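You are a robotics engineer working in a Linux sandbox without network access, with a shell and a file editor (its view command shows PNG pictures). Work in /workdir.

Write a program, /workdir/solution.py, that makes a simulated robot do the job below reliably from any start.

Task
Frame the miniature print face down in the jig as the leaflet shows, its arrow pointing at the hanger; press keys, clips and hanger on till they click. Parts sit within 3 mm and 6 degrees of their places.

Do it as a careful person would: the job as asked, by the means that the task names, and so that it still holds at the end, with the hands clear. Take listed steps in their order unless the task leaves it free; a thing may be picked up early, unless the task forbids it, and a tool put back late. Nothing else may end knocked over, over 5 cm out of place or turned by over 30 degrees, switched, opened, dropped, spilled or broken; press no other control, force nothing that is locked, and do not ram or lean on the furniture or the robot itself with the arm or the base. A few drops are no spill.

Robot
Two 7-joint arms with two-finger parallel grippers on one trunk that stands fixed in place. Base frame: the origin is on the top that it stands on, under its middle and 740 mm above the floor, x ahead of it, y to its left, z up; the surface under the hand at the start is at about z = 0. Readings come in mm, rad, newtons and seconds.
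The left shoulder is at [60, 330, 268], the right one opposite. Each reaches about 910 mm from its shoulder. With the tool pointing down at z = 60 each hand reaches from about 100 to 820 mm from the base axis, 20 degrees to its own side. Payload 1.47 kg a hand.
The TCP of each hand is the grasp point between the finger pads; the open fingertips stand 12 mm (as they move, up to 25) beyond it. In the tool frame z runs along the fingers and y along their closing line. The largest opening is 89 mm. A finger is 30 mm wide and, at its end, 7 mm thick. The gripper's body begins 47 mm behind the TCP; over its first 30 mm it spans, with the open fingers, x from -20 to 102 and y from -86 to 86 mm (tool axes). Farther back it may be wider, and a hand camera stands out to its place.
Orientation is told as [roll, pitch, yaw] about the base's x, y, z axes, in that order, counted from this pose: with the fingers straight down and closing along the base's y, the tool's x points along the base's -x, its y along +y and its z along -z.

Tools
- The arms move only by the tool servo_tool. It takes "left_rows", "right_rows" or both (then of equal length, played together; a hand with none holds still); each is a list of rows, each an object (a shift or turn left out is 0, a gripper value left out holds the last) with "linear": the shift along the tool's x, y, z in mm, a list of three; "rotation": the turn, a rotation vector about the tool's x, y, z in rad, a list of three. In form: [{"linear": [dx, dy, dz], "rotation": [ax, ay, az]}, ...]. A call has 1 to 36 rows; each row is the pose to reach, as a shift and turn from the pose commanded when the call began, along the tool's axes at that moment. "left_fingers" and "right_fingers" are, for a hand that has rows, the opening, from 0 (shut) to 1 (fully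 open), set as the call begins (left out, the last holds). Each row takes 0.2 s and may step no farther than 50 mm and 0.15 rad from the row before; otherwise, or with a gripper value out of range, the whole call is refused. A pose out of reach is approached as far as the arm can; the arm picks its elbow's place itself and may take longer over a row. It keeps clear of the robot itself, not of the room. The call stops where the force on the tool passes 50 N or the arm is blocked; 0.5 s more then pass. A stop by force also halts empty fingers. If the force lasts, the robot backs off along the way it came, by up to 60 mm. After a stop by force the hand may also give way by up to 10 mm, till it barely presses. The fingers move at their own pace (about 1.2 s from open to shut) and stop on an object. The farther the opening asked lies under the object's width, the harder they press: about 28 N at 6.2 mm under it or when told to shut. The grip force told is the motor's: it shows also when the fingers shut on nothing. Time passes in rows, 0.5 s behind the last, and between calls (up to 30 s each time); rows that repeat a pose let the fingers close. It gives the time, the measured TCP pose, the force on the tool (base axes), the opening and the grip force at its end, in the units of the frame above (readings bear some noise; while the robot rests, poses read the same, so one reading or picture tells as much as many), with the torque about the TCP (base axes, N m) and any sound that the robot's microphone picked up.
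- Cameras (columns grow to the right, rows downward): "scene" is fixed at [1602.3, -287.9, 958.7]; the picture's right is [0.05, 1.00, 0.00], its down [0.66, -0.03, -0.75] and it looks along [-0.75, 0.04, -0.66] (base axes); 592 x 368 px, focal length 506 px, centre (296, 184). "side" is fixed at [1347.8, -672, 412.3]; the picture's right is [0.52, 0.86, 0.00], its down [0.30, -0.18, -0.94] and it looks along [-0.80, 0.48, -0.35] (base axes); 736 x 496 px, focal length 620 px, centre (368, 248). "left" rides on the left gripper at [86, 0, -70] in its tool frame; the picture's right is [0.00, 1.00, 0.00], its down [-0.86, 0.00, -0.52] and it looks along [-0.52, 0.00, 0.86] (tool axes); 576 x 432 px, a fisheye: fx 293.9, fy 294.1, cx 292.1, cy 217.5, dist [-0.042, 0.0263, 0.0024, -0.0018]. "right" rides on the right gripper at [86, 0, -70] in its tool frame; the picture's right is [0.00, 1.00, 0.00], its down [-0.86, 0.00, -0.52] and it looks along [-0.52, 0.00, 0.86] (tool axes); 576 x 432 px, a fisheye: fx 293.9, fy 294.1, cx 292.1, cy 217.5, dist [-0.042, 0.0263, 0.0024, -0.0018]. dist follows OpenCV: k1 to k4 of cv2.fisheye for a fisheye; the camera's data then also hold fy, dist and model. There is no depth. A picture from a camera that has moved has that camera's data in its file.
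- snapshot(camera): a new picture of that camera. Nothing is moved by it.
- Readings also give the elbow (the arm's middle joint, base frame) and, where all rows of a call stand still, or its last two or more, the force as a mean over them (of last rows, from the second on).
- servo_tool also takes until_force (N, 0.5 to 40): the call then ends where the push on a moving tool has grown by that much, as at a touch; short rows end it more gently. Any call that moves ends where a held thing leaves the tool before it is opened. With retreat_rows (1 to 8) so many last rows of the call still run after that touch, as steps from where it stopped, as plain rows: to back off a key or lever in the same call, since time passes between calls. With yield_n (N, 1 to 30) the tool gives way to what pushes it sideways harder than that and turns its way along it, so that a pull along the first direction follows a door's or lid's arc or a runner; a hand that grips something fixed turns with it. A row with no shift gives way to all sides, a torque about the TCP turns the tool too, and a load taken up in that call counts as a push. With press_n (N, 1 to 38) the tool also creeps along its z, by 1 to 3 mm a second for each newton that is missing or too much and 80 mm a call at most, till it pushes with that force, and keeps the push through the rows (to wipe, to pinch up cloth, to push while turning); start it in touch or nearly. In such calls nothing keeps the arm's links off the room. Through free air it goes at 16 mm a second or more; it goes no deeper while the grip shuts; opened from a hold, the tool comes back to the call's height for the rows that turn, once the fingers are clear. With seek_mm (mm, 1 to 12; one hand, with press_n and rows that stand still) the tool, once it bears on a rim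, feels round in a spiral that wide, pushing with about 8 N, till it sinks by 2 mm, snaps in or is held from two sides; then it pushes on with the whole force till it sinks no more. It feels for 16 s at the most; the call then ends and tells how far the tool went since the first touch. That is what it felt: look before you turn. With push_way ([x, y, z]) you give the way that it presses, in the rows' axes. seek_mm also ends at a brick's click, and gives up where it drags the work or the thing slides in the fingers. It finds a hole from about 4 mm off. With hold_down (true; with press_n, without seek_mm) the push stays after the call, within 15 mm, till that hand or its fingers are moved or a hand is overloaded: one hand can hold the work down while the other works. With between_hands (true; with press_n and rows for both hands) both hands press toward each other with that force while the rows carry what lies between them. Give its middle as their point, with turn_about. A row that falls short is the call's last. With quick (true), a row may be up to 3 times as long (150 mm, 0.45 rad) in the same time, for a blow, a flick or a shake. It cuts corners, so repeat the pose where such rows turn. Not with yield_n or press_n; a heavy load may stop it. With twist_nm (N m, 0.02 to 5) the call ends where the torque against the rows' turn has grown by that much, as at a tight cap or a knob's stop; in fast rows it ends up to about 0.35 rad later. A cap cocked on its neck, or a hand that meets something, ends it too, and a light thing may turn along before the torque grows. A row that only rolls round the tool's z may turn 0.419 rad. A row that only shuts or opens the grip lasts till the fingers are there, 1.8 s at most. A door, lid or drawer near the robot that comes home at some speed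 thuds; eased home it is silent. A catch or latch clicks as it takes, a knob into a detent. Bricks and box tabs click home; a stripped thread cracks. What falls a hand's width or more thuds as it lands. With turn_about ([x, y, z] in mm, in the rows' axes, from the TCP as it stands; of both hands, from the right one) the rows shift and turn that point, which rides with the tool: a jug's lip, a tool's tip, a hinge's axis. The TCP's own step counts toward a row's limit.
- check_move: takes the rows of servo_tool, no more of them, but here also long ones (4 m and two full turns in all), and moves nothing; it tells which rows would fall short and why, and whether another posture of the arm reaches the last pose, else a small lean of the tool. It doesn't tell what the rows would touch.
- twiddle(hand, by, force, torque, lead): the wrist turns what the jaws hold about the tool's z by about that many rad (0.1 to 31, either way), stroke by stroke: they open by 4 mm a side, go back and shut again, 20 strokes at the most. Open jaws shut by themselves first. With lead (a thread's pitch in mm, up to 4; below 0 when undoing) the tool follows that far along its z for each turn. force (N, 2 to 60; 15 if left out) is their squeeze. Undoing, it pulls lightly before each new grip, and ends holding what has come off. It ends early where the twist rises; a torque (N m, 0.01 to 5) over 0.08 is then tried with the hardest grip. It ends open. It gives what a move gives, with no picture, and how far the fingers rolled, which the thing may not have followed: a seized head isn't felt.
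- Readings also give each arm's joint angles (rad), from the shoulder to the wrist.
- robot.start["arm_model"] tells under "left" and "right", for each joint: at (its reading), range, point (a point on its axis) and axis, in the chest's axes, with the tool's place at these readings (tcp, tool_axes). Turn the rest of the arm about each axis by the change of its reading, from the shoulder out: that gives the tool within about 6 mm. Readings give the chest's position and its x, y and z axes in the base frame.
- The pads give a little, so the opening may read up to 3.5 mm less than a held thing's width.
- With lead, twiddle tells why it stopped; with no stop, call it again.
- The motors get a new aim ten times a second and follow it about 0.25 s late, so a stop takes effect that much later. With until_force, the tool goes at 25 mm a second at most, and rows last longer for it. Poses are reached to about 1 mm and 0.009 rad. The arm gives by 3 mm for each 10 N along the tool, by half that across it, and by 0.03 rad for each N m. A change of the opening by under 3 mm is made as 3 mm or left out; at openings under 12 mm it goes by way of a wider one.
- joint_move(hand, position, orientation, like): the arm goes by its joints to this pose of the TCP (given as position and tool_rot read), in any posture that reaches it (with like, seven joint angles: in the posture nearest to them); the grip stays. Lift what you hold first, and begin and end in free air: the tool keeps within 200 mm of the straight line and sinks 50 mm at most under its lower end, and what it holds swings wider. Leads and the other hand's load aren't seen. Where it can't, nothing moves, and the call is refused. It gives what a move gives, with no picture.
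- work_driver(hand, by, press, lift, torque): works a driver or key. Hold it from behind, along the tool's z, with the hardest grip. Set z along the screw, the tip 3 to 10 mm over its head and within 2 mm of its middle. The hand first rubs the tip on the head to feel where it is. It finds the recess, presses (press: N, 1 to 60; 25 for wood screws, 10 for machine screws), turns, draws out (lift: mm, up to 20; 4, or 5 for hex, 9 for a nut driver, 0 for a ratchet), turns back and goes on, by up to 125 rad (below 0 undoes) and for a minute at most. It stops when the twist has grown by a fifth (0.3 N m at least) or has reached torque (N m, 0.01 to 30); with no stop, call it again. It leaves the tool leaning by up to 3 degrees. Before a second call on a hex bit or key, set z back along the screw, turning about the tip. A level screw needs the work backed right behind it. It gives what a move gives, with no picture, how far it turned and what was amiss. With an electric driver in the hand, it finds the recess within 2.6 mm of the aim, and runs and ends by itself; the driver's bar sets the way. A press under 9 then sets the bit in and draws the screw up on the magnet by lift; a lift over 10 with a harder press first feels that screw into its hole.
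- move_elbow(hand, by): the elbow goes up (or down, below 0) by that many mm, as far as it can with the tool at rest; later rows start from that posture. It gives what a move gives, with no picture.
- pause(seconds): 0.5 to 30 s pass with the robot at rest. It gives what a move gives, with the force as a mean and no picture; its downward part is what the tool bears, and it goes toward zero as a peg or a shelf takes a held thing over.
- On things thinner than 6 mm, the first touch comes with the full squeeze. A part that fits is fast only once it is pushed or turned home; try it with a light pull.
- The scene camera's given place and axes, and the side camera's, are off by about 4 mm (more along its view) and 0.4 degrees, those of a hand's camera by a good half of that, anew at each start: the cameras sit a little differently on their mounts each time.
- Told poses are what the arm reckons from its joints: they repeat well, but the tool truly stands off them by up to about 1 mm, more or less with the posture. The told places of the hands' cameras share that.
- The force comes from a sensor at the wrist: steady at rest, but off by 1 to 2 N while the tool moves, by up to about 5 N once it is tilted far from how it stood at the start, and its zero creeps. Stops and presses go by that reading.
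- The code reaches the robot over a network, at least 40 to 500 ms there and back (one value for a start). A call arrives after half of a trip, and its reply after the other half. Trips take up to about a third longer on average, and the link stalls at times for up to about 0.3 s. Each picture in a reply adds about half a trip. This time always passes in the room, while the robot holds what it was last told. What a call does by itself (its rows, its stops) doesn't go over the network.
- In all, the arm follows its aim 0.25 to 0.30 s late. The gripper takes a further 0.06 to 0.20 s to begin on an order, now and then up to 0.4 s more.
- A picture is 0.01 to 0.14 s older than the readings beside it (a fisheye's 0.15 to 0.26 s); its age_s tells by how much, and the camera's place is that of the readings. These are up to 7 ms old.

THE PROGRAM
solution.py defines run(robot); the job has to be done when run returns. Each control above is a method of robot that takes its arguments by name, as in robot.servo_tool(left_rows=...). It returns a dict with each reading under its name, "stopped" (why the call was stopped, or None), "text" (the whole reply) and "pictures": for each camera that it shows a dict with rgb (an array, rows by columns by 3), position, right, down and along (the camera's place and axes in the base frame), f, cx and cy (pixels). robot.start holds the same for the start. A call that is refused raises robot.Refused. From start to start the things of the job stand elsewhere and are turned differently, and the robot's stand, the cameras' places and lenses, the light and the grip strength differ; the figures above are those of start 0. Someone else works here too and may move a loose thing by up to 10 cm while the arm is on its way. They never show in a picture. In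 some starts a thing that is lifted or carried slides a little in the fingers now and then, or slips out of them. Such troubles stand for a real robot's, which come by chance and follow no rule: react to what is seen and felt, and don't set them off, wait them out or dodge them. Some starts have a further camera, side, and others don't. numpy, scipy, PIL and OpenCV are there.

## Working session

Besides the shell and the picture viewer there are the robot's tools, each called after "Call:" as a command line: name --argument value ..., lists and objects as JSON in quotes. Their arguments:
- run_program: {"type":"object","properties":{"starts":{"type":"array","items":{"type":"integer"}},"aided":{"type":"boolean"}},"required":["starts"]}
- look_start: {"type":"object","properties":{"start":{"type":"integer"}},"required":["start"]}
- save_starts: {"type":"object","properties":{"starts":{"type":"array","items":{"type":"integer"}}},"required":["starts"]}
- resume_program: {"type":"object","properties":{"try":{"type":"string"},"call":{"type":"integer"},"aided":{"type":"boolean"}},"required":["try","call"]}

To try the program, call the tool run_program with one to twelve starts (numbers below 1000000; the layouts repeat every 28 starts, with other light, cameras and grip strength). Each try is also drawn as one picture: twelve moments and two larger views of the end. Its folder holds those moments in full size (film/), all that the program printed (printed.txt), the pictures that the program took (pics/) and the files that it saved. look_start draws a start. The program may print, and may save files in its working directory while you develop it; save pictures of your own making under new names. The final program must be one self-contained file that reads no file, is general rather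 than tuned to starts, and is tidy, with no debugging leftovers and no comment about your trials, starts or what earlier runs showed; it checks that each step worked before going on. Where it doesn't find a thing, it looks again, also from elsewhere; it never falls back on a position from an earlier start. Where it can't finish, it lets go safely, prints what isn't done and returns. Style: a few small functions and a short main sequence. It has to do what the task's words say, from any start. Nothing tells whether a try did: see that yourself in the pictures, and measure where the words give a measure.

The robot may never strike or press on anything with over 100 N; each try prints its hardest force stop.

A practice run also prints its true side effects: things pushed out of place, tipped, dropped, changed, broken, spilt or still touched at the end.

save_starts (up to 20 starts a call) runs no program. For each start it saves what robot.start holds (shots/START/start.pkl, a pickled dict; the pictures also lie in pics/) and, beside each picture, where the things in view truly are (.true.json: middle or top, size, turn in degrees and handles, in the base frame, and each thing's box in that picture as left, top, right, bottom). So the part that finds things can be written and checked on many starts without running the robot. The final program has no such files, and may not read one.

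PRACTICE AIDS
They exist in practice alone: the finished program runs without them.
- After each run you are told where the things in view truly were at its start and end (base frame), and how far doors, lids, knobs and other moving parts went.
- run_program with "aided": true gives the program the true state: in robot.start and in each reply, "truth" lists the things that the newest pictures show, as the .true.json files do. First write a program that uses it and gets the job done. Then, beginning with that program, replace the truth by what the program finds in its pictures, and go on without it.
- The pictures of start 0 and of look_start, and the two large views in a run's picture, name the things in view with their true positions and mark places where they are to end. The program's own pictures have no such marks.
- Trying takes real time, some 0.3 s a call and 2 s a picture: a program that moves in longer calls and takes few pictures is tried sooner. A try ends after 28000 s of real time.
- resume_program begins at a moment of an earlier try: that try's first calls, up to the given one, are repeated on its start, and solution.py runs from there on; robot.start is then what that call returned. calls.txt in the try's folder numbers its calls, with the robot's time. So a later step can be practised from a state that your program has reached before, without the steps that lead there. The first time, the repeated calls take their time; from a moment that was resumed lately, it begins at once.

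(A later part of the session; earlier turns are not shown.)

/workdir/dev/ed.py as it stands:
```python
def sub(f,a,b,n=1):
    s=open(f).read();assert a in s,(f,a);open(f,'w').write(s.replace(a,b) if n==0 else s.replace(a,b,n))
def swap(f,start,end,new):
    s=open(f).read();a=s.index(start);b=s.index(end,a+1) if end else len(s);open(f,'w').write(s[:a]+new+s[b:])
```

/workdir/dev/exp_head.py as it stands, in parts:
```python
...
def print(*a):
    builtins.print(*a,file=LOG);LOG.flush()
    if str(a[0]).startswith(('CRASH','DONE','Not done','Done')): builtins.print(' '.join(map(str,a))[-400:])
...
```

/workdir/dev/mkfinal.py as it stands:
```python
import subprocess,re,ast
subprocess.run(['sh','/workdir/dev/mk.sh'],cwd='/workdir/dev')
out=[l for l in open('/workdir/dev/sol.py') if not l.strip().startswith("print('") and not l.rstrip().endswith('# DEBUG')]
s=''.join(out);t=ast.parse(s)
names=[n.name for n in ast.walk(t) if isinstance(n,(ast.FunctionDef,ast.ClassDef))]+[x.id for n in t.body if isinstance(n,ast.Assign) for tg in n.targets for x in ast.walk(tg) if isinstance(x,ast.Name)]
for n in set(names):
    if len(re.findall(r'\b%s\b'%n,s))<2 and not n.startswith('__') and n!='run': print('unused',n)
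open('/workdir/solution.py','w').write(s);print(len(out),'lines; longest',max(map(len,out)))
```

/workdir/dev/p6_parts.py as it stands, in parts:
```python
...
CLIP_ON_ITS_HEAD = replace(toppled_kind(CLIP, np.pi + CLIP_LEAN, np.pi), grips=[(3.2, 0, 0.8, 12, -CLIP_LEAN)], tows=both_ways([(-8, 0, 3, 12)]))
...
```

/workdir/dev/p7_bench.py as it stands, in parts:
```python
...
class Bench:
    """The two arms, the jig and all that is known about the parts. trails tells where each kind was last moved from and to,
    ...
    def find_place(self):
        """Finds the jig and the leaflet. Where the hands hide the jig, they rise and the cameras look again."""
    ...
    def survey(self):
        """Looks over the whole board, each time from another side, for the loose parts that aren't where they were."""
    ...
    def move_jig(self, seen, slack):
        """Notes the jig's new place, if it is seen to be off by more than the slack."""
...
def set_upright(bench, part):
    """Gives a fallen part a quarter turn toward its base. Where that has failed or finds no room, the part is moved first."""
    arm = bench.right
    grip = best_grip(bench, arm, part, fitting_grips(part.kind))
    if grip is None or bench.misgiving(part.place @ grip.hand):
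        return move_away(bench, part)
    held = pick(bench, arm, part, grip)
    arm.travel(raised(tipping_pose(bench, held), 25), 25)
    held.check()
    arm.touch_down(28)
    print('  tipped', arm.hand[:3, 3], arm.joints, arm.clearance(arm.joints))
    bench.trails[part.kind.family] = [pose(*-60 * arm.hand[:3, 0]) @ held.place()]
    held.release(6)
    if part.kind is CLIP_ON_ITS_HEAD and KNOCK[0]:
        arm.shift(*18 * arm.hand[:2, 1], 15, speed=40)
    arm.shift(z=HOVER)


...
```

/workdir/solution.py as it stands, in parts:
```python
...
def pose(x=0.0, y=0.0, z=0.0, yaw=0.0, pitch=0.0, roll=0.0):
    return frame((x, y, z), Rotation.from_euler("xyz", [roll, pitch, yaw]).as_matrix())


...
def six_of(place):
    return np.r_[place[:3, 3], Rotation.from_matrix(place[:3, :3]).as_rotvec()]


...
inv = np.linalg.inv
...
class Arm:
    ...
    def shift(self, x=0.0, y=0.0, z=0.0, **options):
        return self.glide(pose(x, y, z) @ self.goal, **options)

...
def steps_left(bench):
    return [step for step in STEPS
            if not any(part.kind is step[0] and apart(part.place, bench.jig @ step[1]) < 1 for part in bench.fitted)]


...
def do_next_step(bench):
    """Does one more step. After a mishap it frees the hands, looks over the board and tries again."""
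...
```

View /tmp/a.png

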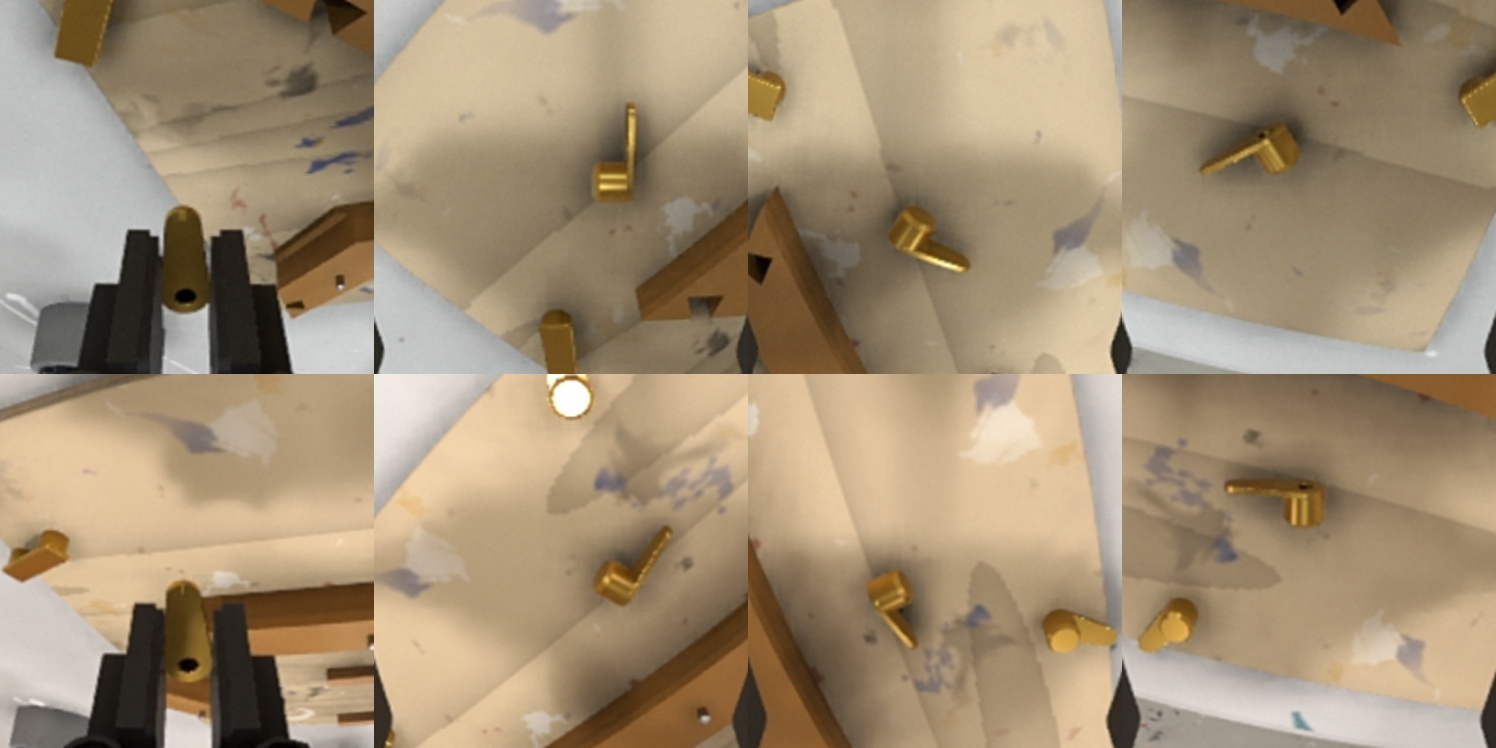

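```bash
cd /workdir/dev; cat > /tmp/e3.py <<'E'
from ed import *
sub('p7_bench.py','''    if part.kind is CLIP_ON_ITS_HEAD and KNOCK[0]:
        arm.shift(*18 * arm.hand[:2, 1], 15, speed=40)
''','')
E
PYTHONPATH=.:$PYTHONPATH python3 /tmp/e3.py; python3 mkfinal.py; mkdir -p bak_051; cp p[0-9]_*.py bak_051; cp /workdir/solution.py bak_051/clean_051.py; diff bak_049/clean_049.py bak_051/clean_051.py; cat >> /workdir/solution.py <<'E'


def run(robot):
    bench = Bench(robot)
    bench.find_place()
    bench.survey()
    true = bench.jig
    bench.move_jig(true @ pose(4, 1, 0, 0.024), 0)
    do_next_step(bench)
    print("jig error now", six_of(inv(true) @ bench.jig).round(3), "fitted", [p.kind.name for p in bench.fitted], "left", len(steps_left(bench)), "surveys", bench.surveys, flush=True)
    raise RuntimeError("end of check")
E
```

```text
2036 lines; longest 156
856c856
<     (KEY, [(90, 90), (90, 0)]), (CLIP, [(90, 84.5), (90, -84.5), (180, 90)]), (HANGER, [(90, 90), (180, 90)]))}
---
>     (KEY, [(90, 90), (90, 0)]), (CLIP, [(90, 84.5), (90, -84.5)]), (HANGER, [(90, 90), (180, 90)]))}
857a858,860
> CLIP_LEAN = 0.47
> CLIP_ON_ITS_HEAD = replace(toppled_kind(CLIP, np.pi + CLIP_LEAN, np.pi), grips=[(3.2, 0, 0.8, 12, -CLIP_LEAN)], tows=both_ways([(-8, 0, 3, 12)]))
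> FALLEN[CLIP].append(CLIP_ON_ITS_HEAD)
1086a1090
> UNDER_CAMERA = np.array(list(product(range(62, 110, 9), range(-36, 37, 9), [44])), float)
1141,1143c1145,1152
<         shift = best.place @ inv(self.jig)
<         if best.support > 0.5 and apart(best.place, self.jig) + 70 * abs(yaw_of(shift)) > 1.2:
<             self.jig = best.place
---
>         if best.support > 0.5:
>             self.move_jig(best.place, 1.2)
> 
>     def move_jig(self, seen, slack):
>         """Notes the jig's new place, if it is seen to be off by more than the slack."""
>         shift = pose(*seen[:2, 3], self.jig[2, 3], yaw_of(seen)) @ inv(self.jig)
>         if apart(seen, self.jig) + 70 * abs(yaw_of(shift)) > slack:
>             self.jig = shift @ self.jig
1240,1241c1249,1250
<     """A tilted hand pinches with the fingers' lower corner."""
<     corner = pose(-5 / np.tan(2 * tilt), pitch=-tilt) @ pose(15) if tilt else pose()
---
>     """A hand that is tilted back, or forward by a tilt below 0, pinches with the fingers' lower corner."""
>     corner = pose(-5 / np.tan(2 * tilt), pitch=-tilt) @ pose(15 * np.sign(tilt)) if tilt else pose()
1246c1255
<     """How far the fingers, opened by the spare on each side, stay from other parts; negative where they hit one."""
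---
>     """How far the fingers, opened by the spare on each side, stay from other parts; negative where they or the camera hit one."""
1252c1261
<         points = apply(hand, points)
---
>         points = apply(hand, np.vstack([points, UNDER_CAMERA]))
1671a1681
>     bench.move_jig(origin, 2.0)
1941a1952,1955
> def seats_for(bench, kind, seat):
>     return either_way(bench.jig @ seat) if kind.shape.period == np.pi else [bench.jig @ seat]
> 
> 
1943,1945c1957,1958
<     seat, bench.right.clicks = bench.jig @ seat, 0
<     seats = either_way(seat) if kind.shape.period == np.pi else [seat]
<     held = (fetch_right_side_up if kind in OVERTURNED else take)(bench, kind, seats)
---
>     bench.right.clicks = 0
>     held = (fetch_right_side_up if kind in OVERTURNED else take)(bench, kind, seats_for(bench, kind, seat))
1947c1960
<         bring(bench, held, seats)
---
>         bring(bench, held, seats_for(bench, kind, seat))
1949c1962
<         if not lost_over(held, seat):
---
>         if not lost_over(held, bench.jig @ seat):
1952a1966
>     seat = bench.jig @ seat
```

Call:
run_program --starts '[1025,1032]' --aided true

```text
start 1025: the program crashed; ended at 158 s after 83 calls; force stops 0; side effects: none; picture: runs/051_start1025/film.png
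truly, at the start (base frame, mm): short frame rail middle [709.0, -575.0, 21.0], turned -38.0 degrees; long frame rail middle [737.0, -387.0, 21.0], turned 135.0 degrees; short frame rail middle [233.0, -49.0, 21.0], turned 64.0 degrees; long frame rail middle [405.0, -55.0, 21.0], turned 135.0 degrees; clear pane middle [580.0, -424.0, 18.0], turned 135.0 degrees; window mat middle [647.0, -491.0, 18.0], turned 135.0 degrees; miniature print middle [368.0, -212.0, 18.0], turned 135.0 degrees; backing board middle [321.0, -114.0, 22.0], turned -54.0 degrees; butterfly key middle [759.0, -296.0, 16.0], turned 175.0 degrees; butterfly key middle [811.0, -342.0, 16.0], turned 59.0 degrees; butterfly key middle [506.0, -66.0, 16.0], turned -46.0 degrees; butterfly key middle [404.0, -119.0, 16.0], turned -125.0 degrees; brass clip middle [666.0, -284.0, 15.0], turned 32.0 degrees; brass clip middle [593.0, -335.0, 15.0], turned 149.0 degrees; brass clip middle [480.0, -141.0, 15.0], turned 112.0 degrees; brass clip middle [410.0, 8.0, 15.0], turned 103.0 degrees
truly, at the end (base frame, mm): short frame rail middle [709.0, -575.0, 21.0], turned -38.0 degrees; long frame rail middle [559.0, -290.0, 35.0], turned 45.0 degrees; short frame rail middle [233.0, -49.0, 21.0], turned 65.0 degrees; long frame rail middle [405.0, -55.0, 21.0], turned 135.0 degrees; clear pane middle [580.0, -424.0, 18.0], turned 135.0 degrees; window mat middle [647.0, -491.0, 18.0], turned 135.0 degrees; miniature print middle [368.0, -212.0, 18.0], turned 135.0 degrees; backing board middle [321.0, -114.0, 22.0], turned -54.0 degrees; butterfly key middle [759.0, -296.0, 16.0], turned 175.0 degrees; butterfly key middle [811.0, -342.0, 16.0], turned 59.0 degrees; butterfly key middle [506.0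, -66.0, 16.0], turned -46.0 degrees; butterfly key middle [404.0, -119.0, 16.0], turned -125.0 degrees; brass clip middle [666.0, -284.0, 15.0], turned 32.0 degrees; brass clip middle [593.0, -335.0, 15.0], turned 149.0 degrees; brass clip middle [480.0, -141.0, 15.0], turned 112.0 degrees; brass clip middle [410.0, 8.0, 15.0], turned 103.0 degrees
jig error now [-0.215 -0.398  0.    -0.     0.     0.001] fitted ['jig', 'long rail'] left 16 surveys 1
Traceback (most recent call last):
  File "solution.py", line 2047, in run
    raise RuntimeError("end of check")
RuntimeError: end of check

start 1032: the program crashed; ended at 156 s after 83 calls; force stops 0; side effects: none; picture: runs/051_start1032/film.png
truly, at the start (base frame, mm): short frame rail middle [698.0, -557.0, 21.0], turned -135.0 degrees; long frame rail middle [737.0, -387.0, 21.0], turned 135.0 degrees; short frame rail middle [208.0, -70.0, 21.0], turned -124.0 degrees; long frame rail middle [405.0, -55.0, 21.0], turned 135.0 degrees; clear pane middle [580.0, -424.0, 18.0], turned 135.0 degrees; window mat middle [647.0, -491.0, 18.0], turned 135.0 degrees; miniature print middle [368.0, -212.0, 18.0], turned 135.0 degrees; backing board middle [301.0, -145.0, 23.0], turned 135.0 degrees; butterfly key middle [836.0, -383.0, 16.0], turned -41.0 degrees; butterfly key middle [844.0, -325.0, 16.0], turned -21.0 degrees; butterfly key middle [690.0, -201.0, 16.0], turned 58.0 degrees; butterfly key middle [629.0, -150.0, 16.0], turned 121.0 degrees; brass clip middle [535.0, -101.0, 15.0], turned 70.0 degrees; brass clip middle [878.0, -396.0, 15.0], turned -88.0 degrees; brass clip middle [583.0, -116.0, 15.0], turned -94.0 degrees; brass clip middle [304.0, -32.0, 15.0], turned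 12.0 degrees
truly, at the end (base frame, mm): short frame rail middle [698.0, -557.0, 21.0], turned -135.0 degrees; long frame rail middle [737.0, -387.0, 21.0], turned 135.0 degrees; short frame rail middle [208.0, -70.0, 21.0], turned -124.0 degrees; long frame rail middle [560.0, -290.0, 35.0], turned 45.0 degrees; clear pane middle [580.0, -424.0, 18.0], turned 135.0 degrees; window mat middle [647.0, -491.0, 18.0], turned 135.0 degrees; miniature print middle [368.0, -212.0, 18.0], turned 135.0 degrees; backing board middle [301.0, -145.0, 23.0], turned 135.0 degrees; butterfly key middle [836.0, -383.0, 16.0], turned -41.0 degrees; butterfly key middle [844.0, -325.0, 16.0], turned -21.0 degrees; butterfly key middle [690.0, -201.0, 16.0], turned 58.0 degrees; butterfly key middle [629.0, -150.0, 16.0], turned 121.0 degrees; brass clip middle [535.0, -101.0, 15.0], turned 70.0 degrees; brass clip middle [878.0, -396.0, 15.0], turned -88.0 degrees; brass clip middle [583.0, -116.0, 15.0], turned -94.0 degrees; brass clip middle [304.0, -32.0, 15.0], turned 12.0 degrees
jig error now [ 0.093 -0.197  0.    -0.    -0.     0.001] fitted ['jig', 'long rail'] left 16 surveys 1
Traceback (most recent call last):
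  File "solution.py", line 2047, in run
    raise RuntimeError("end of check")
RuntimeError: end of check
```

```bash
cp /workdir/dev/bak_051/clean_051.py /workdir/solution.py; cd /workdir; cat runs/051_start*/printed.txt | grep "jig error"; python3 -c "import runpy; m=runpy.run_path('solution.py'); print(len(m['STEPS']), callable(m['run']))"; grep -n "DEBUG\|KNOCK\|pickle\|open(\|end of check" solution.py; grep -nE '^\s*print\(' solution.py; tail -16 solution.py
```

```text
jig error now [-0.215 -0.398  0.    -0.     0.     0.001] fitted ['jig', 'long rail'] left 16 surveys 1
jig error now [ 0.093 -0.197  0.    -0.    -0.     0.001] fitted ['jig', 'long rail'] left 16 surveys 1
17 True
2036:        print("Not done: " + flaw)
            arm.shift(z=80)


def run(robot):
    bench = Bench(robot)
    try:
        bench.find_place()
        bench.survey()
        while steps_left(bench):
            do_next_step(bench)
    except (Trouble, robot.Refused) as trouble:
        bench.flaws.append("%s, so these are not fitted: %s" % (trouble, ", ".join(step[0].name for step in steps_left(bench))))
        if bench.fitted:
            give_up(bench)
    for flaw in bench.flaws + ["a %s didn't click" % part.kind.name for part in bench.frame_parts(FALLEN) if not part.clicked]:
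        print("Not done: " + flaw)
```

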